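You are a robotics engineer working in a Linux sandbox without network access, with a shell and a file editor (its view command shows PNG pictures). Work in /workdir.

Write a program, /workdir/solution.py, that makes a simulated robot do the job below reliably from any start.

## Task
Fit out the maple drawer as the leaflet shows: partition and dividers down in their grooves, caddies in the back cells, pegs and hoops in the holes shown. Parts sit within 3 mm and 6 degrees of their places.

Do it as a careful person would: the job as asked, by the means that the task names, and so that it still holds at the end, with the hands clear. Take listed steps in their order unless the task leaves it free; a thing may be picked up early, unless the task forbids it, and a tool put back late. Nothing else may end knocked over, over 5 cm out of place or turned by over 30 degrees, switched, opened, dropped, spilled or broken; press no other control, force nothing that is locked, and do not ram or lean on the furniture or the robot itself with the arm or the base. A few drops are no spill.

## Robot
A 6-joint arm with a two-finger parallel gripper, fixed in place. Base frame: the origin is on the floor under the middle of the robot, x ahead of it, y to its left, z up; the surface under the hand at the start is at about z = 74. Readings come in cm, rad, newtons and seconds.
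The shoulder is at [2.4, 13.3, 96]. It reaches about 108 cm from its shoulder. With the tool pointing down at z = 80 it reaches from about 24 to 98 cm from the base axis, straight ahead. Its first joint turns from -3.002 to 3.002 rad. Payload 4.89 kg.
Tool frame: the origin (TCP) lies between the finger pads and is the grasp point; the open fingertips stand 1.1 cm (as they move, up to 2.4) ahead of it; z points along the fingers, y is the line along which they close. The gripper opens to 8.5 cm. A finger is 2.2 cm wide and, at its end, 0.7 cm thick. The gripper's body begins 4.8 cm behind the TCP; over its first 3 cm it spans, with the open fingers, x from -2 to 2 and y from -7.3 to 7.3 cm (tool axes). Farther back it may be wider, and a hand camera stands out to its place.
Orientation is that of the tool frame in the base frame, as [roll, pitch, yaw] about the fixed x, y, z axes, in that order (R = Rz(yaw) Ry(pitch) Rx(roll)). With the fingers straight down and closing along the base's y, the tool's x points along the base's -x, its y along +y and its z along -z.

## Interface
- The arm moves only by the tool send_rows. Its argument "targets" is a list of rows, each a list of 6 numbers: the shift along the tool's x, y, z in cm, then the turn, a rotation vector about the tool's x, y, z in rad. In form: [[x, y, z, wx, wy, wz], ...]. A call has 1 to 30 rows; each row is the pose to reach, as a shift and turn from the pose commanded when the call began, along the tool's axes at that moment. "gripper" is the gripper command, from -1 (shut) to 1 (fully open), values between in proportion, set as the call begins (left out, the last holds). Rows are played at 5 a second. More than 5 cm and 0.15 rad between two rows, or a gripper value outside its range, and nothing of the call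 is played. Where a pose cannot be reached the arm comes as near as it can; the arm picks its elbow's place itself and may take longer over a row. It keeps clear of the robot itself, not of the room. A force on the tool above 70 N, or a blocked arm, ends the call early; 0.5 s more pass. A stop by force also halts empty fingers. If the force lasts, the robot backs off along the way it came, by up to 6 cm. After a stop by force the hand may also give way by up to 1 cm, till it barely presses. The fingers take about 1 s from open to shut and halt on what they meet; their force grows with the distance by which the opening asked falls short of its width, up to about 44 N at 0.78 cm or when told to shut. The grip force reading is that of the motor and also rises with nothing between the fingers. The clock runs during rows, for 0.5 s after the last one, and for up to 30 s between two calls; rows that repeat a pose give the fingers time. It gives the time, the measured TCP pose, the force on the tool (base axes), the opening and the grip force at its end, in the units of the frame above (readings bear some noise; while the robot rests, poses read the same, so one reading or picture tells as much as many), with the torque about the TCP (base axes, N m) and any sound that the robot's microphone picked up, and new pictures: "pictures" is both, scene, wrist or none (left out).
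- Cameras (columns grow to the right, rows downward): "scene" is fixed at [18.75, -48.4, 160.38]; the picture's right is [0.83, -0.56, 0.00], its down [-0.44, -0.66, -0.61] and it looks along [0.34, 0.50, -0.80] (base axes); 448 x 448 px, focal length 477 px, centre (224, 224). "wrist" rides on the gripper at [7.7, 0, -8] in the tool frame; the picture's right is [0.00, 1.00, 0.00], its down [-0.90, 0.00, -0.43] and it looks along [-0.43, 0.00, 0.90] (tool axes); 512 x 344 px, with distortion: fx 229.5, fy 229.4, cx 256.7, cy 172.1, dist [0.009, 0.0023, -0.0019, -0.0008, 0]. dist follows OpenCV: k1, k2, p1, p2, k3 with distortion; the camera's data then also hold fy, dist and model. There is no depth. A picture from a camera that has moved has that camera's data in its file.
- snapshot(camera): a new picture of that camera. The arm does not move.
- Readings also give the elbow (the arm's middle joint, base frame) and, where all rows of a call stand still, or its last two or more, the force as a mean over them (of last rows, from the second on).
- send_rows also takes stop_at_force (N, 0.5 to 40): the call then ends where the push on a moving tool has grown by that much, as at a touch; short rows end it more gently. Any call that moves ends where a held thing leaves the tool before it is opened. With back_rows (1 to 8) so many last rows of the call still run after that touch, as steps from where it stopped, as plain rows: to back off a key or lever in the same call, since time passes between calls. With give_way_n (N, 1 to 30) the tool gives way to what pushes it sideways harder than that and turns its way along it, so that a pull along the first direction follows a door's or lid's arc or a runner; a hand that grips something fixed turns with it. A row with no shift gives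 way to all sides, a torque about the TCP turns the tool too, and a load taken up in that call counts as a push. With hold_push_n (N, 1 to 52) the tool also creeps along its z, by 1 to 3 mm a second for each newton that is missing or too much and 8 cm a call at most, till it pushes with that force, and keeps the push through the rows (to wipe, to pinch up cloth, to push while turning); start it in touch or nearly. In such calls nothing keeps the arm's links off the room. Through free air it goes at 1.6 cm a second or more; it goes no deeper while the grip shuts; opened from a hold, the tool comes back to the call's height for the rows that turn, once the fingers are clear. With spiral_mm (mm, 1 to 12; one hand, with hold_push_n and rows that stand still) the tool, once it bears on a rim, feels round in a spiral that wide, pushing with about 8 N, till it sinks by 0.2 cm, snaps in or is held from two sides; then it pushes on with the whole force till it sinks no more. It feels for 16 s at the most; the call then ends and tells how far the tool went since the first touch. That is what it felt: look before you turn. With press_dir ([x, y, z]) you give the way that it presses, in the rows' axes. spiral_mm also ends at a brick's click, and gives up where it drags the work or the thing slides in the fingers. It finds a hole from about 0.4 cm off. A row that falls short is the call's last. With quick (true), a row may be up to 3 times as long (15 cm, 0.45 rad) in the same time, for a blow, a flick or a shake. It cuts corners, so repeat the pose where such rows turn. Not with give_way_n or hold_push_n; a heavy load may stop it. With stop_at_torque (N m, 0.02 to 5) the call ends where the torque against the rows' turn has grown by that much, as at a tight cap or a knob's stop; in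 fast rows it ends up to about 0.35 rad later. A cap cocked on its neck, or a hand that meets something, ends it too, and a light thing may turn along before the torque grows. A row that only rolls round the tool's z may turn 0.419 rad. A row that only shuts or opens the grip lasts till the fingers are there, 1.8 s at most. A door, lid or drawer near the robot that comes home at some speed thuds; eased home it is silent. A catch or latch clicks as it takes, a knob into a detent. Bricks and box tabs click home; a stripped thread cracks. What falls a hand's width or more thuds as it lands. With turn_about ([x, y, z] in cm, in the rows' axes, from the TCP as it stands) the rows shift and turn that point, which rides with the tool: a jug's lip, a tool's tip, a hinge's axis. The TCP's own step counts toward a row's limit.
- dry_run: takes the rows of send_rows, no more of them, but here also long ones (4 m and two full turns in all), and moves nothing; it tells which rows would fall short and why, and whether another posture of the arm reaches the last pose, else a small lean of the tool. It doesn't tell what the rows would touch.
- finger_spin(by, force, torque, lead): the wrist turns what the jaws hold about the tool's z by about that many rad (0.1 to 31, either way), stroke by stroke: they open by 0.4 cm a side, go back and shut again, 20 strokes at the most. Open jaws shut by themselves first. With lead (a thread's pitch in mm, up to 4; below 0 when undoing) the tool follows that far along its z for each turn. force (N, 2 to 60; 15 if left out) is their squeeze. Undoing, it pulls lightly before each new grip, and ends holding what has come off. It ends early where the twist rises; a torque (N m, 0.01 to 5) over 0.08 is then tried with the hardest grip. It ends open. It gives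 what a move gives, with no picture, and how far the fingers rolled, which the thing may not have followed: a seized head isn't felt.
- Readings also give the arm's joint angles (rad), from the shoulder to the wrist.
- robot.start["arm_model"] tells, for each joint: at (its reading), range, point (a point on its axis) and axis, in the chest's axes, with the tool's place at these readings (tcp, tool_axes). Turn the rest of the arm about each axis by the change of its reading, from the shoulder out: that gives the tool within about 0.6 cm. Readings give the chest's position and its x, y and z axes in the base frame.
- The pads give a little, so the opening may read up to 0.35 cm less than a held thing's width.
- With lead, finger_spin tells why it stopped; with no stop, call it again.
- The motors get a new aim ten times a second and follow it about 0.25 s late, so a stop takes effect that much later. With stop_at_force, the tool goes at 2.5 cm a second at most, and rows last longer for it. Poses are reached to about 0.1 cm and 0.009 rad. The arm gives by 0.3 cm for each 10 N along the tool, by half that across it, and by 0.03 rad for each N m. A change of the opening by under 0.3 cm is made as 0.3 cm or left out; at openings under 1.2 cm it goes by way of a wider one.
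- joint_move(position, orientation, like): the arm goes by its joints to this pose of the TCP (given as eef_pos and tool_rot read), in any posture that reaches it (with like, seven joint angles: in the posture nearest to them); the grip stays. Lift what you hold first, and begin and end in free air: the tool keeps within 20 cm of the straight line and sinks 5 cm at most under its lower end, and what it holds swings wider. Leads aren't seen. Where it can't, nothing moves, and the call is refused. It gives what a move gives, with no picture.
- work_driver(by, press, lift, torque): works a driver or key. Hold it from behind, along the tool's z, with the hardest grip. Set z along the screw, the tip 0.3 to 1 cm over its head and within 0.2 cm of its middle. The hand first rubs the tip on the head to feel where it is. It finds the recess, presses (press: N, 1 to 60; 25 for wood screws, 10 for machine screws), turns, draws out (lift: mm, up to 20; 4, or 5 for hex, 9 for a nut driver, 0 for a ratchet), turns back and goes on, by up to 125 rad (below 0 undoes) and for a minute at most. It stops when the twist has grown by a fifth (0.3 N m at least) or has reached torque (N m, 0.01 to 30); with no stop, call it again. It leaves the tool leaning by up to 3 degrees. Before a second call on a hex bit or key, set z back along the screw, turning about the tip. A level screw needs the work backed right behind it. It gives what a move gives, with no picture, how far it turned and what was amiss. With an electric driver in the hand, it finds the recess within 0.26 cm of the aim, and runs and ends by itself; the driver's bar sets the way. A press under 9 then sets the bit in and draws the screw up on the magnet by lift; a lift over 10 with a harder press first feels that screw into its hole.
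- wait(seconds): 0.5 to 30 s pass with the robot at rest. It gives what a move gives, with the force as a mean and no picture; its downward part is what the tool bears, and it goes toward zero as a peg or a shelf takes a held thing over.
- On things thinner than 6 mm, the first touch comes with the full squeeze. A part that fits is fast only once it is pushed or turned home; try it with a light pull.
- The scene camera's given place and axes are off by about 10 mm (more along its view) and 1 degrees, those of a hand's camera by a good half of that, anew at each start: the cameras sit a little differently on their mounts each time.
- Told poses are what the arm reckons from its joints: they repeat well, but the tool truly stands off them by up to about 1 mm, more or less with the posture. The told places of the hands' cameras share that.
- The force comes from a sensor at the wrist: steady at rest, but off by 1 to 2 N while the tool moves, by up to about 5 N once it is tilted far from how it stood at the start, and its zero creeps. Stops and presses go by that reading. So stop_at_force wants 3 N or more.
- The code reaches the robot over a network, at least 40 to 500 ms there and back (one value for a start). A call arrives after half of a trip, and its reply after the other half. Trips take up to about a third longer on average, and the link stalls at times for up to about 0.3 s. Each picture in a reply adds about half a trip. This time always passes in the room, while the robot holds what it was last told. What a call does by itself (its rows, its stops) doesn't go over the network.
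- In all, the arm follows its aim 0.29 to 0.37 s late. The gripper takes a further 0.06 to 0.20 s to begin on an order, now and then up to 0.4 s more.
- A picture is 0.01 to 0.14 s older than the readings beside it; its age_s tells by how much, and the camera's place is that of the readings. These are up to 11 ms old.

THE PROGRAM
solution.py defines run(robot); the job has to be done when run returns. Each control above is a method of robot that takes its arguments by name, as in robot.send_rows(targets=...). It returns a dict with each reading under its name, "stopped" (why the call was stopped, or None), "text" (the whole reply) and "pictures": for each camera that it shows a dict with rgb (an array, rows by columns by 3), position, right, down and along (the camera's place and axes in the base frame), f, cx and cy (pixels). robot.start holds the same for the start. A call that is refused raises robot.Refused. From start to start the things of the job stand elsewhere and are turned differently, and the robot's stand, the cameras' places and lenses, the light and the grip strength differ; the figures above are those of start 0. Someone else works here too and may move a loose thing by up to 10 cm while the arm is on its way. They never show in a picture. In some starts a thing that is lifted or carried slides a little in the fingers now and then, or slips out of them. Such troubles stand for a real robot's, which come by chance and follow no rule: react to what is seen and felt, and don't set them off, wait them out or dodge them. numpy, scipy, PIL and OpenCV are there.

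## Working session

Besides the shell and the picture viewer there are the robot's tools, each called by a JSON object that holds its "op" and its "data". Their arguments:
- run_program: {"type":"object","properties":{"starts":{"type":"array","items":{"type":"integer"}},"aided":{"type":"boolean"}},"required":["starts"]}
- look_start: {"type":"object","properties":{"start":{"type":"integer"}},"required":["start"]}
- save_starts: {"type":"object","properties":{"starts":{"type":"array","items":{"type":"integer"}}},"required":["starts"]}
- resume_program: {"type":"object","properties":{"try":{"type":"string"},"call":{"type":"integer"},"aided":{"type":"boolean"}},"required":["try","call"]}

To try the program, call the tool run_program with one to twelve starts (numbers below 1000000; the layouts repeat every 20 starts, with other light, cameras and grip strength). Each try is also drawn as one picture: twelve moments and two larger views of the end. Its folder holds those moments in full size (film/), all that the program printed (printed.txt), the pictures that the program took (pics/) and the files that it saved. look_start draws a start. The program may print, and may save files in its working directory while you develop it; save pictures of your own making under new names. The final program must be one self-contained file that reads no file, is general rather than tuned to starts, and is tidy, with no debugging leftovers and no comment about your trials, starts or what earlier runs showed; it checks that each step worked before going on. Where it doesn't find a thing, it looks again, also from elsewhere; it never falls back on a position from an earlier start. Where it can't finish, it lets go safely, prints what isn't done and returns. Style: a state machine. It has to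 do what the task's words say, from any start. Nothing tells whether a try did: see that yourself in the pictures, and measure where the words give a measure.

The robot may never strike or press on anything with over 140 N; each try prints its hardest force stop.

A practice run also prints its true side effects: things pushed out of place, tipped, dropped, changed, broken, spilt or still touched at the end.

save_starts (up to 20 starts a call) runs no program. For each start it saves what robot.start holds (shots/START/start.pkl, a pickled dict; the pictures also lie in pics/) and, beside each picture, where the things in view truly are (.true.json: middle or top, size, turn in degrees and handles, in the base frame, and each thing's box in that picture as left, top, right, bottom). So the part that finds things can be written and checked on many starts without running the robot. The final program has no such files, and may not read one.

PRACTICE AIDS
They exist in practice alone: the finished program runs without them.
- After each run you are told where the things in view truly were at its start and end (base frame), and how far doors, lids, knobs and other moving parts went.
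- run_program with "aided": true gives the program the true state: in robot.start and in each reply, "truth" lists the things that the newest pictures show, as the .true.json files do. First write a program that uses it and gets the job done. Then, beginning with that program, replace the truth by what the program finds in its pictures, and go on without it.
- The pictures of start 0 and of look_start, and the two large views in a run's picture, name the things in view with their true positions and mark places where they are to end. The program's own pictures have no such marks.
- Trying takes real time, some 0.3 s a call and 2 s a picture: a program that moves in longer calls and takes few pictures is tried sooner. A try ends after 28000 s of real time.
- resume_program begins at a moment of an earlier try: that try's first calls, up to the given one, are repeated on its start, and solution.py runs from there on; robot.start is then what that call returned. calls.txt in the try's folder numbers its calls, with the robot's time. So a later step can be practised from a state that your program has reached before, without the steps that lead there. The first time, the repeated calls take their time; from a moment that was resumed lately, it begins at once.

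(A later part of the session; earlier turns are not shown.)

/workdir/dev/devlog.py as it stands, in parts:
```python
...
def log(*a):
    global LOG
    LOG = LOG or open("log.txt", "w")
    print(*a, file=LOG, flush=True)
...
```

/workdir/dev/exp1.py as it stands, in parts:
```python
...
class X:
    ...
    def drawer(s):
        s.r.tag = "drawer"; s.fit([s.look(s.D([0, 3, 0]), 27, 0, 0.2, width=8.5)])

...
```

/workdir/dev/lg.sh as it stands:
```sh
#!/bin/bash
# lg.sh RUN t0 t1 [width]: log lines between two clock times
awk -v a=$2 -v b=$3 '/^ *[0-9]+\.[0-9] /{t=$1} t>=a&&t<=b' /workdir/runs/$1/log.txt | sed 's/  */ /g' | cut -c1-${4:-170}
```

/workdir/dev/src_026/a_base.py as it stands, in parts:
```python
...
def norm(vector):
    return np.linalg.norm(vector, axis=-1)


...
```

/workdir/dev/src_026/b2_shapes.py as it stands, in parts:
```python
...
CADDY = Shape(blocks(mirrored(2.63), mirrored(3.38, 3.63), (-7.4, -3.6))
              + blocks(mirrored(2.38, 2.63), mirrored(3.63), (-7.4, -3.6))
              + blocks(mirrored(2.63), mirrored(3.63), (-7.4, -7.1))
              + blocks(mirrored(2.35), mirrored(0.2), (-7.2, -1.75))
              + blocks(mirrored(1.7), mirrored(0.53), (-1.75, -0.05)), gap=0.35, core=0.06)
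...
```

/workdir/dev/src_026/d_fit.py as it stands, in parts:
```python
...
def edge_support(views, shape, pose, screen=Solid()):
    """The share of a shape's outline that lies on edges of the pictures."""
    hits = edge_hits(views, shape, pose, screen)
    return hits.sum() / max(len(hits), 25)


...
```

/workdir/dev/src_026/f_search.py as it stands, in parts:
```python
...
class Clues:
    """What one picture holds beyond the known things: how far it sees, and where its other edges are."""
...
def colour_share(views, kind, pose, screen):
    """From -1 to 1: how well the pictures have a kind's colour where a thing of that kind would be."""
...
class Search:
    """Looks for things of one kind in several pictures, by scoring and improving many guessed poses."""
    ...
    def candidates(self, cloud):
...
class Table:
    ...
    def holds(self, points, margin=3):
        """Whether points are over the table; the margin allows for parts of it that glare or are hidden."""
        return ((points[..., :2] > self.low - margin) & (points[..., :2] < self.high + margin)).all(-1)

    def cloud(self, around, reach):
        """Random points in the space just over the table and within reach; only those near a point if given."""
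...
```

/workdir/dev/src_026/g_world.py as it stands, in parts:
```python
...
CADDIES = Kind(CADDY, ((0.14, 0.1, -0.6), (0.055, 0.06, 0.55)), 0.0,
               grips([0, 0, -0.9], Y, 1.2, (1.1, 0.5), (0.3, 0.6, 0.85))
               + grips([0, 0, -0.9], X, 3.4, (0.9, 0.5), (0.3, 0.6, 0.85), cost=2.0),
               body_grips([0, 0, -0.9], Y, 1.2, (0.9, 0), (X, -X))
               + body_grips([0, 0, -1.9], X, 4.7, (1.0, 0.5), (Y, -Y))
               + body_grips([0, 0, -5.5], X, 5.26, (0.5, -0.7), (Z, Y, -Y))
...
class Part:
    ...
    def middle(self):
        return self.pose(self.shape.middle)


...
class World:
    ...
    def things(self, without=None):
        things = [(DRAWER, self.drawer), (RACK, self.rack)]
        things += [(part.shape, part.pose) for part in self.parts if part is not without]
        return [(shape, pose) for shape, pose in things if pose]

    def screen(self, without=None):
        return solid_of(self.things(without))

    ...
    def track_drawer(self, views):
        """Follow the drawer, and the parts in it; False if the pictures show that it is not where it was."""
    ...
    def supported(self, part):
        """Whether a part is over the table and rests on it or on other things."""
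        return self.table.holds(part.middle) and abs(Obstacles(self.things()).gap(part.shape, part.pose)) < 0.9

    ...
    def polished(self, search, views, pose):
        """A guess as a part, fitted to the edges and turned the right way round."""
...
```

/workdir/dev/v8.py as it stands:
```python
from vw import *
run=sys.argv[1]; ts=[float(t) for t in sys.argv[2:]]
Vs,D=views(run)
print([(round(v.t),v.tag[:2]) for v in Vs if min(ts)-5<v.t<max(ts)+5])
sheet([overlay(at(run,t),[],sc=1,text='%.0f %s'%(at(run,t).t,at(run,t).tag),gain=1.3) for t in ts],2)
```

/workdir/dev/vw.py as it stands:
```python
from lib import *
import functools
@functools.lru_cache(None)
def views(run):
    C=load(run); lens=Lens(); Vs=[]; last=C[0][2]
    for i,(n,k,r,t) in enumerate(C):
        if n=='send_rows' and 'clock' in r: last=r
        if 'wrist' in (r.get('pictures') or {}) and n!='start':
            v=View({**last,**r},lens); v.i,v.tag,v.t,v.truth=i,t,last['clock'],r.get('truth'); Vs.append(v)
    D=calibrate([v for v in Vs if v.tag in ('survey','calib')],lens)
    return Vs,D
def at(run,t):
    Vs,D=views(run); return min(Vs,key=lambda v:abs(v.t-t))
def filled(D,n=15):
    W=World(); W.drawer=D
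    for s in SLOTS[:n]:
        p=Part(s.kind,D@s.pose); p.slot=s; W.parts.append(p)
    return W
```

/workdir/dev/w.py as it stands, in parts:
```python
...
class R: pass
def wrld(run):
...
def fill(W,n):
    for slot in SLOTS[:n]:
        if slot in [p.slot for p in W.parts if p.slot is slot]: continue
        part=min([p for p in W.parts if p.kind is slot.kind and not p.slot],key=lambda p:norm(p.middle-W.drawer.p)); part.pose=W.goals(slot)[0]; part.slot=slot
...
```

View /workdir/runs/026_start188/film.png

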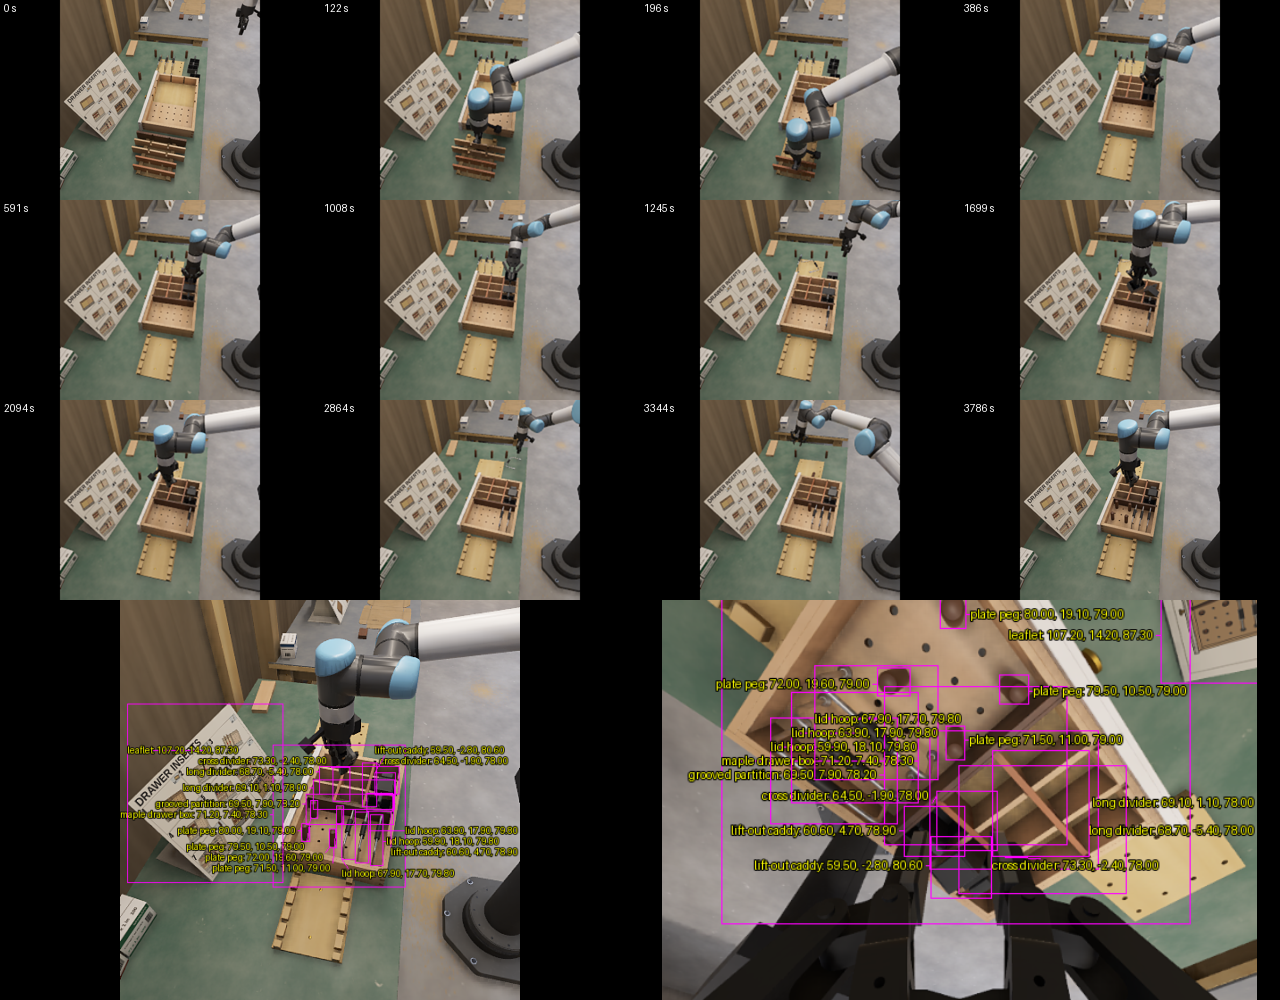

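```bash
cd /workdir; dev/lg.sh 026_start188 262 480 150 | grep -v "drawer edges\|track board\|track leaflet\|sits\| or sup\|track peg\| pin \|track hoop\|chose 0" | head -90; cd dev; python v8.py 026_start188 283 303 313 325
```

```text
 263.8 grasp caddy [ 59.21 -20.88 88.19] w 3.19
 at pick [-0.02 -0.01 -0.04 3.27 3.66 7.2 ] 
 track caddy sup 0.69 col 0.27 n 267 step [ 0. -0.02 0.01] 0.003 err [0. 0. 0.]
 closed 1.19 step [-0.03 -0.01 -0.05 0. 0.01 0.01]
 270.7 carry caddy [ 59.24 -20.95 81.74] w 1.19
 DROPPED caddy [61.82 1.81 91.62] 5 6
 LOSE [61.82 1.81 91.62] None None
 277.6 search caddy [61.82 1.81 91.62] w 0.0
 294.8 choose caddy [63.11 -7.2 98.94] w 0.0
 chose 1 [ 61.45 -30.34 77.67] [ 0. -0. 1.] True [ 60.92 -38.3 77.66] [-0. 0. 1.] True
 294.8 approach caddy [63.11 -7.2 98.94] w 0.0
 plan cost 0.37 grip [0. 0. 0.38] lean 0.00 open 3.2 roll -2.27
 track caddy sup 0.73 col 0.84 n 315 step [-0. 0.04 0.01] 0.004 err [0. 0. 0.]
 306.5 grasp caddy [ 61.45 -30.33 88.25] w 3.19
 at pick [-0. 0.01 -0.01 5.71 -0.71 5.51] 
 track caddy sup 0.77 col 0.81 n 269 step [ 0. -0.01 0. ] 0.001 err [0. 0. 0.]
 closed 1.19 step [ 0.01 0.01 -0.02 0.01 0. 0.01]
 313.5 carry caddy [ 61.47 -30.3 81.79] w 1.19
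 318.3 align caddy [61.91 1.75 93.6 ] w 1.19
 held caddy *0.72 [-0. 0.05 -0.01 0.6 ] 0.72 [ 0.01 0.05 -0.01 -0.19] 0.72 [-0. 0.04 -0.01 0.47] err [0. 0. 0.]
 off [-0.09 0.16 -3.32] [6.63 5.62 2.72]
 held caddy *0.19 [0.02 0.03 0.01 1.21] 0.28 [-0.7 0.04 -0. -0.19] 0.17 [-0. -0.16 0.73 0.48] err [0. 0. 0.]
 off [-0.11 0.05 -0.65] [5.62 6.62 3.69]
 held caddy 0.08 [0. 0.11 0. 0.1 ] 0.20 [-0.68 0.03 -0. -0.07] *0.18 [0. 0.23 0.34 0.03] err [0. 0. 0.]
 off [-0.11 -0.01 -0.62] [ 0.64 3.59 -1.34]
 held caddy 0.08 [0. 0.04 0. 0.22] *0.26 [-0.73 0.06 -0. -0.1 ] 0.19 [0. 0.1 0.81 0.95] err [0. 0. 0.]
 off [-0.11 0.01 -0.49] [-1.38 5.57 -0.18]
 331.3 insert caddy [61.82 1.91 89.82] w 1.28
 down 6.84 [0.13 0.19] [-0.5 -0.9 2.1] [0.13, -0.03, 0.0] stopped in row 3: the force on the tool changed by
 searched 6.74 [-0.06 -0.19] [-0.4 -4.2 4.8] [0.0, -0.02, 0.02] 
 down 6.74 [-0.07 -0.2 ] [ 0.1 -1.2 0.9] [0.07, -0.03, 0.0] stopped in row 4: the force on the tool changed by
 searched 6.77 [ 0.05 -0.06] [ 0.2 -4.4 5.9] [0.0, 0.0, 0.01] 
 down 6.78 [ 0.08 -0.04] [ 0. -2.2 2. ] [0.11, -0.04, 0.0] stopped in row 4: the force on the tool changed by
 searched 6.86 [-0.3 0.23] [ 0.2 -1.5 1.1] [0.08, 0.01, 0.01] stopped in row 7: the force on the tool changed by as much as was aske
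 down 6.85 [-0.27 0.21] [ 0.3 -1.4 0.9] [0.11, -0.02, 0.01] stopped in row 5: the force on the tool changed by
 353.3 align caddy [61.57 2.04 93.05] w 1.25
 held caddy 0.19 [ 0.01 0.03 0.11 -3.57] 0.16 [-0.21 0.05 0. 0.17] 0.20 [ 0. 0.03 1.39 -0.01] *0.68 [ 0.4 0.01 0.04 -477.56] err [0. 0. 0.]
 off [ 0.22 0.19 -2.72] [-477.5 -0.17 -5.1 ]
 held caddy *0.68 [-0.04 -0. 0.01 -2.2 ] 0.67 [-0.11 -0.01 0.1 0.68] 0.72 [-0.56 0. 1.01 -1.14] 0.73 [-0.56 0. 1.05 -5.17] err [0. 0. 0.]
 off [-0.05 -0.08 0.07] [-2.64 -1.43 -0.12]
 357.4 insert caddy [61.82 2.27 90.29] w 1.25
 down 6.96 [ 0.04 -0.03] [-0.1 -1.1 1. ] [0.19, -0.08, 0.01] stopped in row 3: the force on the tool changed by
 searched 6.95 [-0.04 0.08] [ 0. -2.6 4.6] [0.21, 0.06, -0.03] 
 down 6.96 [-0.03 0.08] [ 0. -1.9 1. ] [0.25, -0.05, 0.0] stopped in row 4: the force on the tool changed by
 searched 6.95 [0.01 0.05] [-1.8 -0.6 4.7] [0.23, 0.01, 0.02] 
 down 6.96 [-0. 0.07] [-0.1 -1.2 0.9] [0.14, -0.04, 0.0] stopped in row 4: the force on the tool changed by
 searched 6.95 [-0.05 0.05] [-2. -0.1 5.7] [0.28, -0.01, 0.02] 
 down 6.96 [-0.04 0.05] [-0.4 -1. 1.1] [0.18, -0.08, 0.02] stopped in row 5: the force on the tool changed by
 382.3 align caddy [61.79 2.08 93.1 ] w 1.25
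 held caddy *0.30 [-0.01 0.01 -0.01 -0.27] 0.17 [-0.28 0.04 0. 0.02] 0.29 [-0.14 -0.01 0.25 0.19] err [0. 0. 0.]
 off [-0.03 -0.26 -2.82] [479.88 -1.75 -0.43]
 held caddy *0.17 [0.01 0.03 0.01 0.67] 0.17 [ 0.05 0.02 -0. -0.48] 0.17 [-0. 0.01 0.13 -0.4 ] err [0. 0. 0.]
 off [ 0.01 0.09 -0. ] [-0.18 3.62 0.9 ]
 385.8 insert caddy [61.79 1.75 90.28] w 1.25
 down 6.86 [-0.02 -0.01] [ 0. -1.3 0.6] [0.18, -0.05, 0.01] stopped in row 3: the force on the tool changed by
 searched 6.79 [ 0.05 -0.02] [-0.4 -1.4 3.1] [0.11, -0.01, 0.01] 
 down 6.78 [ 0.07 -0.03] [ 0.2 -1.1 0.9] [0.11, -0.05, 0.0] stopped in row 4: the force on the tool changed by
 searched 6.78 [ 0.02 -0.03] [-0.7 -1.5 4.6] [0.14, -0.01, 0.01] 
 down 6.78 [ 0.03 -0.04] [-0.1 -0.8 1.8] [0.1, -0.06, 0.0] stopped in row 5: the force on the tool changed by
 searched 6.89 [0.09 0.22] [-0.1 -1.5 0. ] [0.17, -0.01, 0.0] stopped in row 15: the force on the tool changed by as much as was ask
 down 6.87 [0.11 0.21] [-0.2 -1.4 0.5] [0.16, -0.02, 0.0] stopped in row 5: the force on the tool changed by
 409.9 carry caddy [61.86 2.07 93.03] w 1.25
 415.5 set_aside caddy [58.9 30.98 91.46] w 1.25
 held caddy 0.19 [-0.04 0. 0.05 10.27] 0.19 [ 0.03 0.01 -0. -0.46] 0.20 [-0. -0. 0.11 -0.8 ] *0.69 [ 0.37 0.02 0.17 -474.71] err [0. 0. 0.]
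 held caddy *0.73 [ 0.02 0.01 -0.01 -5.4 ] 0.66 [ 0.06 0. -0.12 -1.9 ] 0.74 [-0.52 0.01 0.98 -0.96] 0.73 [ 0.03 0.01 -0.03 -5.5 ] err [0. 0. 0.]
 aside -1.04 [-0. -0. 1.] [-0.3 -1. -0.4] 
 track caddy sup 0.31 col 0.40 n 1136 step [ 0.1 -0.04 -0.12] 0.100 err [0. 0. 0.]
 LOSE [60.76 34.99 99.64] None None
 445.8 search caddy [60.76 34.99 99.64] w 2.2
 find caddy False 0.58,0.65/0.0
 461.6 choose caddy [62.82 28.72 99.53] w 2.2
 chose 1 [59.12 29.47 77.7 ] [-0. 0. 1.] True [ 60.92 -38.3 77.66] [-0. 0. 1.] True
 461.6 approach caddy [62.82 28.72 99.53] w 2.2
 plan cost 0.35 grip [0. 0. 0.38] lean 0.00 open 3.2 roll -1.33
 track caddy sup 0.59 col 0.46 n 251 step [0.01 0.06 0. ] 0.002 err [0. 0. 0.]
 468.9 grasp caddy [59.07 29.48 88.29] w 3.19
 at pick [ 0.08 -0.01 0. -0.37 -2.3 3.17] 
 track caddy sup 0.52 col 0.47 n 171 step [-0. -0.01 0.01] 0.010 err [0. 0. 0.]
 closed 1.19 step [ 0.09 -0.01 -0. 0. -0. 0.01]
 475.6 carry caddy [59.12 29.61 81.81] w 1.19
[(281, 'se'), (286, 'se'), (290, 'se'), (295, 'se'), (306, 'ap'), (311, 'gr'), (318, 'al'), (326, 'al'), (328, 'al'), (330, 'al')]
```

View /workdir/dev/t.png

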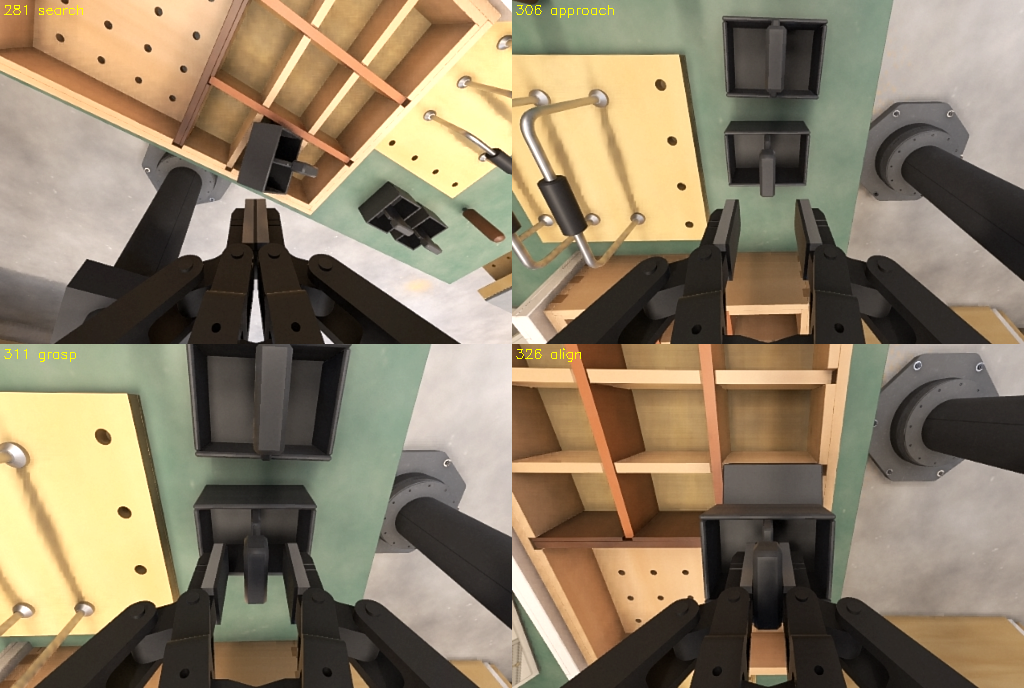

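```bash
cd /workdir; dev/lg.sh 026_start188 277 294 150; cat dev/w.py dev/vw.py; cd dev; python v8.py 026_start188 281 286 290 295
```

```text
 277.6 search caddy [61.82 1.81 91.62] w 0.0
 drawer edges [ 0.05 -0.06 0.85] sup 0.85 n 1316 [9, 17, 15, 18] [-0.01 0.03 0.36]
 track board sup 0.79 col 0.61 n 156 step [-0.03 0.04 0.01] 0.001 err [0. 0. 0.]
 sits partition sup 0.76 col 0.74 [-0.05 -0.01 -0.03]
 or sup 0.75 [-0.02 -0. -0.02 -0.01 -0. 0. ]
 sits long sup 0.63 col 0.30 [ 0.07 -0.01 0.02]
 or sup 0.63 [ 0.01 0. 0. -0. 0. -0. ]
 sits long sup 0.61 col 0.40 [-0.01 -0.04 -0.01]
 or sup 0.61 [-0.02 -0. -0. 0. 0. -0. ]
 sits cross sup 0.65 col 0.16 [ 0.03 0.05 -0.03]
 or sup 0.66 [ 0.01 -0. -0.01 0. -0. -0. ]
 sits cross sup 0.80 col 0.50 [-0.11 0.01 -0.01]
 or sup 0.80 [ 0.06 0.01 -0.02 0. 0. -0. ]
 track hoop sup 0.73 col 0.91 n 309 step [-0.01 0.01 0.02] 0.002 err [0. 0. 0.]
 sits caddy sup 0.22 col -0.95 [-0.17 0.07 -0.06]
 or sup 0.18 [ 0.11 0.01 0.02 0.02 0.06 -0.03]
 sits caddy sup 0.14 col 0.47 [-0.22 0.05 0.02]
 or sup 0.13 [ 0.03 0.02 0.4 -0.04 -0. 0. ]
 sits caddy sup 0.34 col -0.77 [-0.1 0.04 0.05]
 or sup 0.35 [ 0.35 0.24 0.33 -0.03 0.05 0. ]
from vw import *
import pickle,lib,time
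class R: pass
def wrld(run):
    f=f'/workdir/dev/cache/{run}.pkl'; K=list(STOCK); os.makedirs('/workdir/dev/cache',exist_ok=True)
    if not os.path.exists(f):
        Vs,D=views(run); V=[v for v in Vs if v.tag in ('survey','calib')]; W=World(); W.lens=V[0].lens; W.drawer=D; W.table=Table(V); W.update(V[:9])
        st=dict(load(run)[0][2]); st.pop('pictures',None)
        pickle.dump(([(K.index(p.kind),p.pose.p,p.pose.R) for p in W.parts],D.p,D.R,W.table.__dict__,st,W.lens.__dict__),open(f,'wb')); views.cache_clear()
    ps,p,R_,tb,st,ln=pickle.load(open(f,'rb')); W=World(); W.drawer=Frame(p,R_); W.table=Table.__new__(Table); W.table.__dict__=tb; W.lens.__dict__=ln
    W.parts=[Part(K[k],Frame(p,R_)) for k,p,R_ in ps]; W.find_rack(); W.table.add(W.things()); r=R(); r.start=st
    return W,Planner(Arm(r),W)
RUNS={s%20:'019_start%d'%s for s in range(124,136)}
def fill(W,n):
    for slot in SLOTS[:n]:
        if slot in [p.slot for p in W.parts if p.slot is slot]: continue
        part=min([p for p in W.parts if p.kind is slot.kind and not p.slot],key=lambda p:norm(p.middle-W.drawer.p)); part.pose=W.goals(slot)[0]; part.slot=slot
def top(W,extra=(),name='/workdir/dev/t.png',sc=6):
    im=np.full((145*sc,110*sc,3),255,np.uint8); P=lambda p:(int((p[0]-20)*sc),int((80-p[1])*sc))
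    for q in W.table.points[W.table.top]: cv2.circle(im,P(q),sc//2,(220,245,220),-1)
    for k,(sh,po) in enumerate(W.things()+list(extra)):
        for q in po(sh.skin): cv2.circle(im,P(q),1,(0,0,255) if k>=len(W.things()) else (int(np.clip((q[2]-74)*25,0,255)),0,0),-1)
    for x in range(20,130,10): cv2.putText(im,str(x),(P((x,0))[0],12),0,.4,(0,0,0))
    for y in range(-60,80,10): cv2.putText(im,str(y),(0,P((0,y))[1]),0,.4,(0,0,0))
    if name: cv2.imwrite(name,im)
    return im
if __name__=='__main__':
    lib.LOG=open('/dev/null','w')
    for run in sys.argv[1:]:
        t=time.time(); W,P=wrld(run); print(run,len(W.parts),W.drawer.p,'%.2f'%W.drawer.yaw,'%.0f'%(time.time()-t),flush=True)
from lib import *
import functools
@functools.lru_cache(None)
def views(run):
    C=load(run); lens=Lens(); Vs=[]; last=C[0][2]
    for i,(n,k,r,t) in enumerate(C):
        if n=='send_rows' and 'clock' in r: last=r
        if 'wrist' in (r.get('pictures') or {}) and n!='start':
            v=View({**last,**r},lens); v.i,v.tag,v.t,v.truth=i,t,last['clock'],r.get('truth'); Vs.append(v)
    D=calibrate([v for v in Vs if v.tag in ('survey','calib')],lens)
    return Vs,D
def at(run,t):
    Vs,D=views(run); return min(Vs,key=lambda v:abs(v.t-t))
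def filled(D,n=15):
    W=World(); W.drawer=D
    for s in SLOTS[:n]:
        p=Part(s.kind,D@s.pose); p.slot=s; W.parts.append(p)
    return W
[(281, 'se'), (286, 'se'), (290, 'se'), (295, 'se')]
```

View /workdir/dev/t.png

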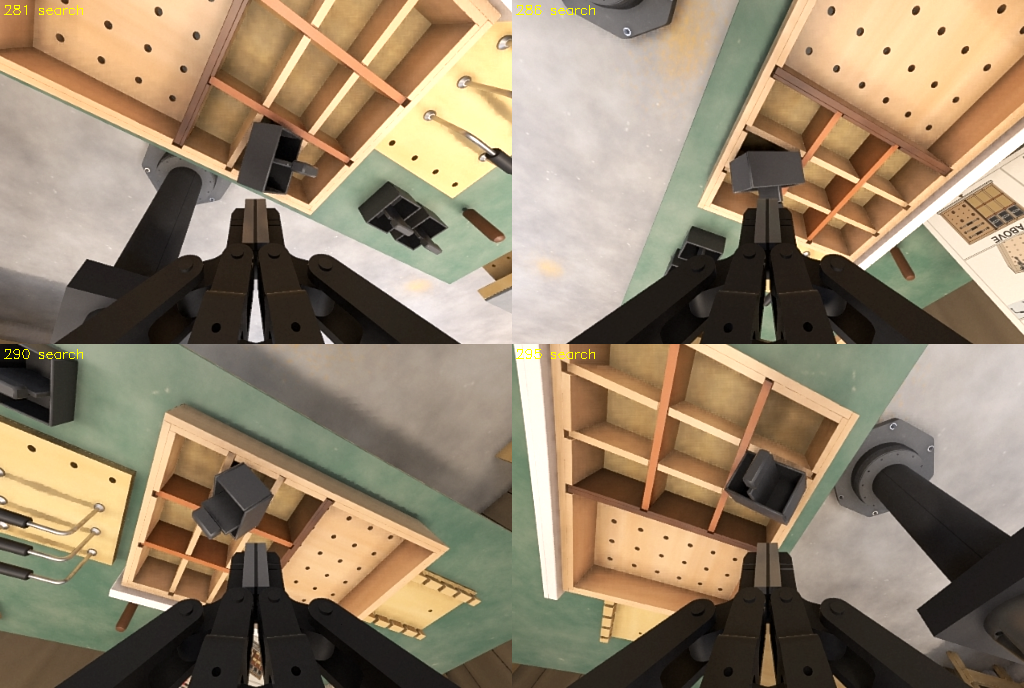

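```bash
cd /workdir/dev; export OMP_NUM_THREADS=1 OPENBLAS_NUM_THREADS=1; python - <<'EOF'
import re,glob,numpy as np,collections
D=collections.defaultdict(list)
for f in glob.glob('/workdir/runs/02[0256]_*/log.txt')+glob.glob('/workdir/runs/019_*/log.txt'):
    st=''
    for l in open(f):
        m=re.match(r' *[\d.]+ (\w+) ',l)
        if m: st=m[1]
        m=re.match(r' *sits (\w+) sup ([-\d.]+) col ([-\d.]+)',l)
        if m and st in('release','inspect'): D[m[1],st].append((float(m[2]),float(m[3])))
for k,v in sorted(D.items()):
    v=np.array(v); print(k,len(v),'sup',np.percentile(v[:,0],[0,1,5,50]).round(2),'col',np.percentile(v[:,1],[0,1,5,50]).round(2),'sum',np.percentile(v@[1,.2],[0,1,5,50]).round(2))
EOF
cat > f1.py <<'EOF'
from w import *
run='026_start188'; W,P=wrld(run); Vs,D=views(run); fill(W,5)
V=[v for v in Vs if 278<v.t<296]
for v in V: v.lens=W.lens
part=min([p for p in W.parts if p.kind is CADDIES],key=lambda p:norm(p.middle[:2]-[59.2,-20.9])); W.parts.remove(part)
W.track_drawer(V); print(W.drawer.p,len(V))
pickle.dump(0,open('/dev/null','wb'))
for pt in ([61.3,-3,74],):
  for rep in range(3):
    t=time.time()
    s=Search([Clues(v,W.things()) for v in V],CADDIES,True); c=s.candidates(W.table.cloud(np.array(pt),112))
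    ps=[W.polished(s,V,p) for p in c]
    print('t',time.time()-t)
    for p,q in zip(c,ps): print(p(CADDY.middle),p.R[2],'%.2f'%edge_support(V,CADDY,p,W.screen()), q and (q.middle,q.pose.R[2],round(edge_support(V,CADDY,q.pose,W.screen()),2),round(float(colour_share(V,CADDIES,q.pose,W.screen())),2),W.supported(q),W.table.holds(q.middle)))
print(W.table.low,W.table.high)
EOF
python f1.py 2>&1 | tail -45
```

```text
('caddy', 'inspect') 126 sup [0.36 0.36 0.42 0.49] col [-0.56 -0.52 -0.08  0.38] sum [0.27 0.36 0.46 0.57]
('caddy', 'release') 136 sup [0.46 0.46 0.49 0.56] col [-0.29 -0.17  0.21  0.6 ] sum [0.43 0.5  0.57 0.68]
('cross', 'inspect') 86 sup [0.72 0.74 0.76 0.81] col [-0.16 -0.07  0.01  0.44] sum [0.76 0.77 0.81 0.9 ]
('cross', 'release') 94 sup [0.78 0.8  0.83 0.88] col [-0.56 -0.46 -0.    0.69] sum [0.74 0.77 0.88 1.01]
('hoop', 'inspect') 124 sup [0.34 0.52 0.56 0.65] col [-0.71  0.04  0.61  0.94] sum [0.2  0.65 0.73 0.83]
('hoop', 'release') 134 sup [0.37 0.41 0.47 0.62] col [-0.48 -0.22  0.56  0.89] sum [0.32 0.43 0.63 0.79]
('long', 'inspect') 86 sup [0.64 0.69 0.79 0.86] col [0.2  0.22 0.44 0.76] sum [0.68 0.77 0.92 0.99]
('long', 'release') 95 sup [0.79 0.83 0.84 0.89] col [0.08 0.19 0.36 0.76] sum [0.86 0.91 0.95 1.03]
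('partition', 'inspect') 43 sup [0.65 0.65 0.67 0.71] col [0.56 0.56 0.58 0.76] sum [0.8  0.8  0.81 0.86]
('partition', 'release') 47 sup [0.67 0.67 0.7  0.79] col [0.24 0.27 0.33 0.68] sum [0.8  0.82 0.84 0.92]
('peg', 'inspect') 170 sup [0.58 0.65 0.68 0.78] col [-0.29 -0.13  0.13  0.57] sum [0.61 0.67 0.74 0.89]
('peg', 'release') 185 sup [0.04 0.22 0.66 0.8 ] col [-0.67 -0.4  -0.06  0.69] sum [0.01 0.23 0.75 0.92]
  find peg False 0.79,0.98/0.0 0.82,0.84/0.0 0.83,0.79/0.0 0.37,0.80/0.0
  find peg False 0.82,0.84/0.0 0.83,0.79/0.0 0.37,0.80/0.0 0.43,0.32/0.0
  find peg False 0.83,0.79/0.0 0.37,0.80/0.0 0.48,-1.00/0.0
   drawer edges [ 0.04 -0.    0.8 ] sup 0.85 n 1337 [9, 17, 15, 18] [-0.01  0.03  0.26]
[70.32 15.05 76.22] 4
t 3.7527551651000977
[62.89 -6.11 83.67] [-0.62 -0.47  0.63] 0.56 (array([62.94, -6.01, 83.89]), array([0.6 , 0.47, 0.64]), np.float64(0.61), 0.55, np.True_, np.True_)
[47.35  3.4  76.47] [-1.    0.   -0.01] 0.19 None
[47.35 -8.16 76.5 ] [-1.   -0.02 -0.05] 0.27 None
[ 47.7 -10.5  78.2] [ 0.96 -0.27  0.1 ] 0.19 None
[ 48.43 -11.66  77.81] [0.   0.06 1.  ] 0.21 None
[47.33 -4.81 76.9 ] [-0.99  0.15 -0.05] 0.19 None
[47.48  0.25 76.63] [ 1.   -0.04  0.02] 0.15 None
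[48.43 -7.65 77.73] [-0.01  0.05  1.  ] 0.19 None
[47.27 -2.04 76.45] [-1.    0.05 -0.03] 0.15 None
[47.49 -8.61 77.73] [-0.07 -1.    0.04] 0.15 None
[47.39  1.66 76.82] [-1.    0.05  0.01] 0.14 None
[50.93  3.09 76.74] [-1.    0.01  0.01] 0.16 None
t 3.5727288722991943
[47.27  4.86 76.53] [-1.   -0.05 -0.07] 0.27 None
[47.29 -8.42 77.27] [ 0.97  0.24 -0.06] 0.22 None
[47.24  7.65 77.53] [-0.05 -1.   -0.02] 0.19 None
[48.37 -8.69 77.78] [0.05 0.05 1.  ] 0.21 None
[47.67 -8.76 77.85] [ 0.06 -1.    0.06] 0.20 None
[ 47.31 -10.66  77.29] [ 1.   -0.02 -0.05] 0.20 None
[47.73 -6.59 78.41] [-0.88  0.46  0.13] 0.12 None
[47.3  -4.23 77.83] [ 0.18  0.98 -0.05] 0.18 None
[47.24  1.34 76.73] [-1.   -0.03 -0.06] 0.16 None
[47.27  2.41 77.49] [-0.03  1.   -0.03] 0.19 None
[47.24 -9.88 79.3 ] [ 0.89 -0.46 -0.05] 0.26 None
[62.9  -6.06 83.68] [0.57 0.41 0.71] 0.39 (array([62.95, -6.03, 83.9 ]), array([0.61, 0.47, 0.64]), np.float64(0.62), 0.54, np.True_, np.True_)
t 2.6863462924957275
[48.36 -7.98 77.99] [ 0.04 -0.12  0.99] 0.20 None
[47.3   4.77 76.48] [ 1.   -0.    0.01] 0.18 None
[47.23 -7.72 77.87] [ 0.26 -0.97 -0.04] 0.23 None
[47.66 -6.1  77.25] [-0.99  0.13  0.11] 0.16 None
[ 47.69 -10.41  77.19] [-0.99  0.1   0.06] 0.25 None
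[47.35 -3.45 76.99] [-1.    0.05 -0.01] 0.11 None
[47.28 -0.85 77.04] [ 1.   -0.07 -0.05] 0.20 None
[47.29  0.76 76.85] [ 1.    0.04 -0.01] 0.14 None
[47.28 -3.12 77.42] [ 0.01  1.   -0.01] 0.15 None
[47.34  2.45 77.57] [-0.01 -1.   -0.02] 0.19 None
[48.71  1.5  77.81] [-0.08  0.04  1.  ] 0.18 None
[48.74 -7.61 76.76] [-0.06 -0.77 -0.63] 0.14 None
[ 52. -64.] [122.  74.]
```

```bash
cd /workdir; grep -n "def on_plane" -A6 src/c_camera.py; dev/lg.sh 026_start189 465 905 150 | grep -v "drawer edges\|track board\|track leaflet\|sits [^h]\| or sup\|track peg\| pin \|track caddy" | head -90; cd dev; python v8.py 026_start189 482 487 492 595
```

```text
50:    def on_plane(self, pixels, z):
51-        rays, eye = self.rays(pixels), self.camera.p
52-        return eye + rays * (z - eye[2]) / np.minimum(rays[..., 2:], -1e-3)
53-
54-    @functools.cached_property
55-    def free(self):
56-        """Which pixels are not taken up by the fingers."""
 467.9 carry hoop [ 71.07 -23.98 83.74] w 1.4
 DROPPED hoop [72.55 -0.48 92.99] 6 6
 LOSE [72.55 -0.48 92.99] None None
 477.9 search hoop [72.55 -0.48 92.99] w 0.0
 track hoop sup 0.73 col 0.89 n 697 step [ 0. -0.08 -0. ] 0.002 err [0. 0. 0.]
 track hoop sup 0.69 col 0.98 n 548 step [-0.01 -0.03 -0.02] 0.002 err [0. 0. 0.]
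 find hoop False 0.34,0.29/0.0
 find hoop True 0.55,0.84/0.0*
 497.7 choose hoop [74.09 -9.57 98.92] w 0.0
 chose 0
 chose 1 [93.7 11.91 78.45] [ 0.2 -0.72 -0.67] False [ 76.07 -24.02 79.02] [ 0. -0. 1.] True [ 66.06 -24.01 79.02] [-0. -0. 1.] True
 497.7 approach hoop [74.09 -9.57 98.92] w 0.0
 plan cost 0.49 grip [0. 0. 1.02] lean 0.00 open 3.4299999999999997 roll -2.08
 track hoop sup 0.58 col 0.96 n 152 step [-0.02 0. -0. ] 0.008 err [0. 0. 0.]
 509.8 grasp hoop [ 76.09 -24.01 90.21] w 3.41
 at pick [ 0.01 0.01 -0. 0.63 1.85 -0.34] 
 track hoop sup 0.63 col -0.46 n 130 step [-0.01 -0.01 -0.01] 0.020 err [0. 0. 0.]
 closed 1.44 step [ 0.02 0.01 0.01 -0. 0. -0.02]
 518.4 carry hoop [ 76.05 -24.02 83.74] w 1.44
 523.2 align hoop [72.41 -0.48 93. ] w 1.4
 held hoop *0.58 [0. 0.04 0. 0.05] 0.37 [-0.33 0.11 0. -0.02] 0.48 [0. 0.12 0.11 0.12] err [0. 0. 0.]
 off [ 0.08 -0.08 -6.4 ] [-2.47 3.51 -6.09]
 held hoop *0.68 [-0.01 0.02 0. -1.92] 0.37 [-0.23 0.01 0. 0.26] 0.51 [ 0. 0.06 0.29 -1.96] err [0. 0. 0.]
 off [ 0.01 -0.02 -0.02] [-4.38 5.28 -4.95]
 527.6 insert hoop [72.51 -0.52 86.62] w 1.4
 down -0.08 [-0.02 -0.03] [0.1 0. 1.4] [0.09, 0.1, 0.04] stopped in row 3: the force on the tool changed by
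 534.4 centre hoop [72.45 -0.61 84.43] w 1.4
 534.4 release hoop [72.45 -0.61 84.43] w 1.4
 sits hoop sup 0.61 col 0.92 [-0. 0.01 -0.04]
 539.0 choose hoop [72.46 -0.59 91.94] w 2.41
 chose 0
 chose 1 [93.7 11.91 78.45] [ 0.2 -0.72 -0.67] False [ 66.06 -24.01 79.02] [-0. -0. 1.] True
 539.0 approach hoop [72.46 -0.59 91.94] w 2.41
 plan cost 0.31 grip [0. 0. 1.02] lean 0.00 open 3.4299999999999997 roll -2.16
 track hoop sup 0.64 col 0.85 n 165 step [ 0.03 0.03 -0. ] 0.012 err [0. 0. 0.]
 544.8 grasp hoop [ 66.09 -24.02 90.23] w 3.41
 at pick [ 0.04 0.01 -0.01 0.12 0.22 -2.03] 
 track hoop sup 0.62 col -0.70 n 147 step [-0.02 0.03 0.01] 0.005 err [0. 0. 0.]
 closed 1.44 step [ 0.01 0.04 -0.02 0.01 0. -0. ]
 553.5 carry hoop [ 66.1 -23.94 83.74] w 1.44
 558.2 align hoop [68.51 -0.51 93.02] w 1.4
 held hoop 0.54 [-0. 0.06 0. 0.17] 0.40 [ 0.3 0.07 0. -0.04] *0.67 [ 0. 0.06 0.18 -0.49] err [0. 0. 0.]
 off [ 0. -0.02 -6.27] [-1.6 -2.26 -6.05]
 held hoop *0.58 [-0. -0. -0. 0.08] 0.37 [-0.28 0. 0. -0.29] 0.40 [ 0. 0.05 0.31 -0.66] err [0. 0. 0.]
 off [-0.05 0.01 0. ] [-2.53 -2.15 3.3 ]
 562.6 insert hoop [68.55 -0.53 86.75] w 1.4
 down -0.21 [0.01 0.02] [ 0.1 0.5 -0.1] [-0.07, -0.01, 0.05] stopped in row 3: the force on the tool changed by
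 569.5 centre hoop [68.53 -0.53 84.44] w 1.4
 569.5 release hoop [68.53 -0.53 84.44] w 1.4
 sits hoop sup 0.54 col 0.84 [-0. -0.01 -0.01]
 574.0 choose hoop [68.48 -0.52 91.94] w 2.41
 chose 0
 chose 1 [93.7 11.91 78.45] [ 0.2 -0.72 -0.67] False
 chose 2 [93.7 11.91 78.45] [ 0.2 -0.72 -0.67] False
 chose 3 [93.7 11.91 78.45] [ 0.2 -0.72 -0.67] False
 chose 4 [93.7 11.91 78.45] [ 0.2 -0.72 -0.67] False
 chose 5 [93.7 11.91 78.45] [ 0.2 -0.72 -0.67] False
 chose 6 [93.7 11.91 78.45] [ 0.2 -0.72 -0.67] True
 574.0 approach hoop [68.48 -0.52 91.94] w 2.41
 plan cost 7.47 grip [ 6.45 -1.9 -3. ] lean 0.77 open 2.6 roll 0.08
 track hoop sup 0.54 col 0.97 n 52 step [-0.04 0.01 -0.06] 0.028 err [0. 0. 0.]
 595.4 grasp hoop [87.09 16.56 85.41] w 2.41
 at pick [ 0.02 0.01 2.13 -4.31 2.6 0.49] stopped in row 4: the force on the tool changed by as much a
 track hoop sup 0.26 col 1.00 n 43 step [ 0.07 0.11 -0.14] 0.027 err [0. 0. 0.]
 LOSE [87.66 16.1 88.2 ] None None
 604.4 search hoop [87.66 16.1 88.2 ] w 2.41
 find hoop False 0.39,0.56/0.0 0.35,0.48/0.0
 find hoop False 0.34,0.57/0.0
 find hoop True 0.60,0.83/0.0*
 626.9 choose hoop [92.48 13.94 99.09] w 2.41
 chose 0
 chose 1 [93.53 8.8 77. ] [ 0.28 -0.75 -0.6 ] False
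 chose 2 [93.53 8.8 77. ] [ 0.28 -0.75 -0.6 ] False
 chose 3 [93.53 8.8 77. ] [ 0.28 -0.75 -0.6 ] False
 chose 4 [93.53 8.8 77. ] [ 0.28 -0.75 -0.6 ] False
 chose 5 [93.53 8.8 77. ] [ 0.28 -0.75 -0.6 ] False
 chose 6 [93.53 8.8 77. ] [ 0.28 -0.75 -0.6 ] False
 chose 7 [93.53 8.8 77. ] [ 0.28 -0.75 -0.6 ] False
 626.9 search hoop [92.48 13.94 99.09] w 2.41
 track hoop sup 0.60 col 0.84 n 183 step [0.01 0.61 0.14] 0.022 err [0. 0. 0.]
 661.9 choose hoop [92.79 8.18 96.52] w 2.41
 chose 0
 chose 1 [93.51 9.34 77.16] [ 0.29 -0.74 -0.61] False
 chose 2 [93.51 9.34 77.16] [ 0.29 -0.74 -0.61] False
 chose 3 [93.51 9.34 77.16] [ 0.29 -0.74 -0.61] False
 chose 4 [93.51 9.34 77.16] [ 0.29 -0.74 -0.61] False
 chose 5 [93.51 9.34 77.16] [ 0.29 -0.74 -0.61] False
 chose 6 [93.51 9.34 77.16] [ 0.29 -0.74 -0.61] False
 chose 7 [93.51 9.34 77.16] [ 0.29 -0.74 -0.61] False
 661.9 search hoop [92.79 8.18 96.52] w 2.41
[(482, 'se'), (487, 'se'), (492, 'se'), (498, 'se'), (510, 'ap'), (515, 'gr'), (523, 'al'), (528, 'al'), (539, 're'), (545, 'ap'), (550, 'gr'), (558, 'al'), (563, 'al'), (574, 're'), (595, 'ap')]
```

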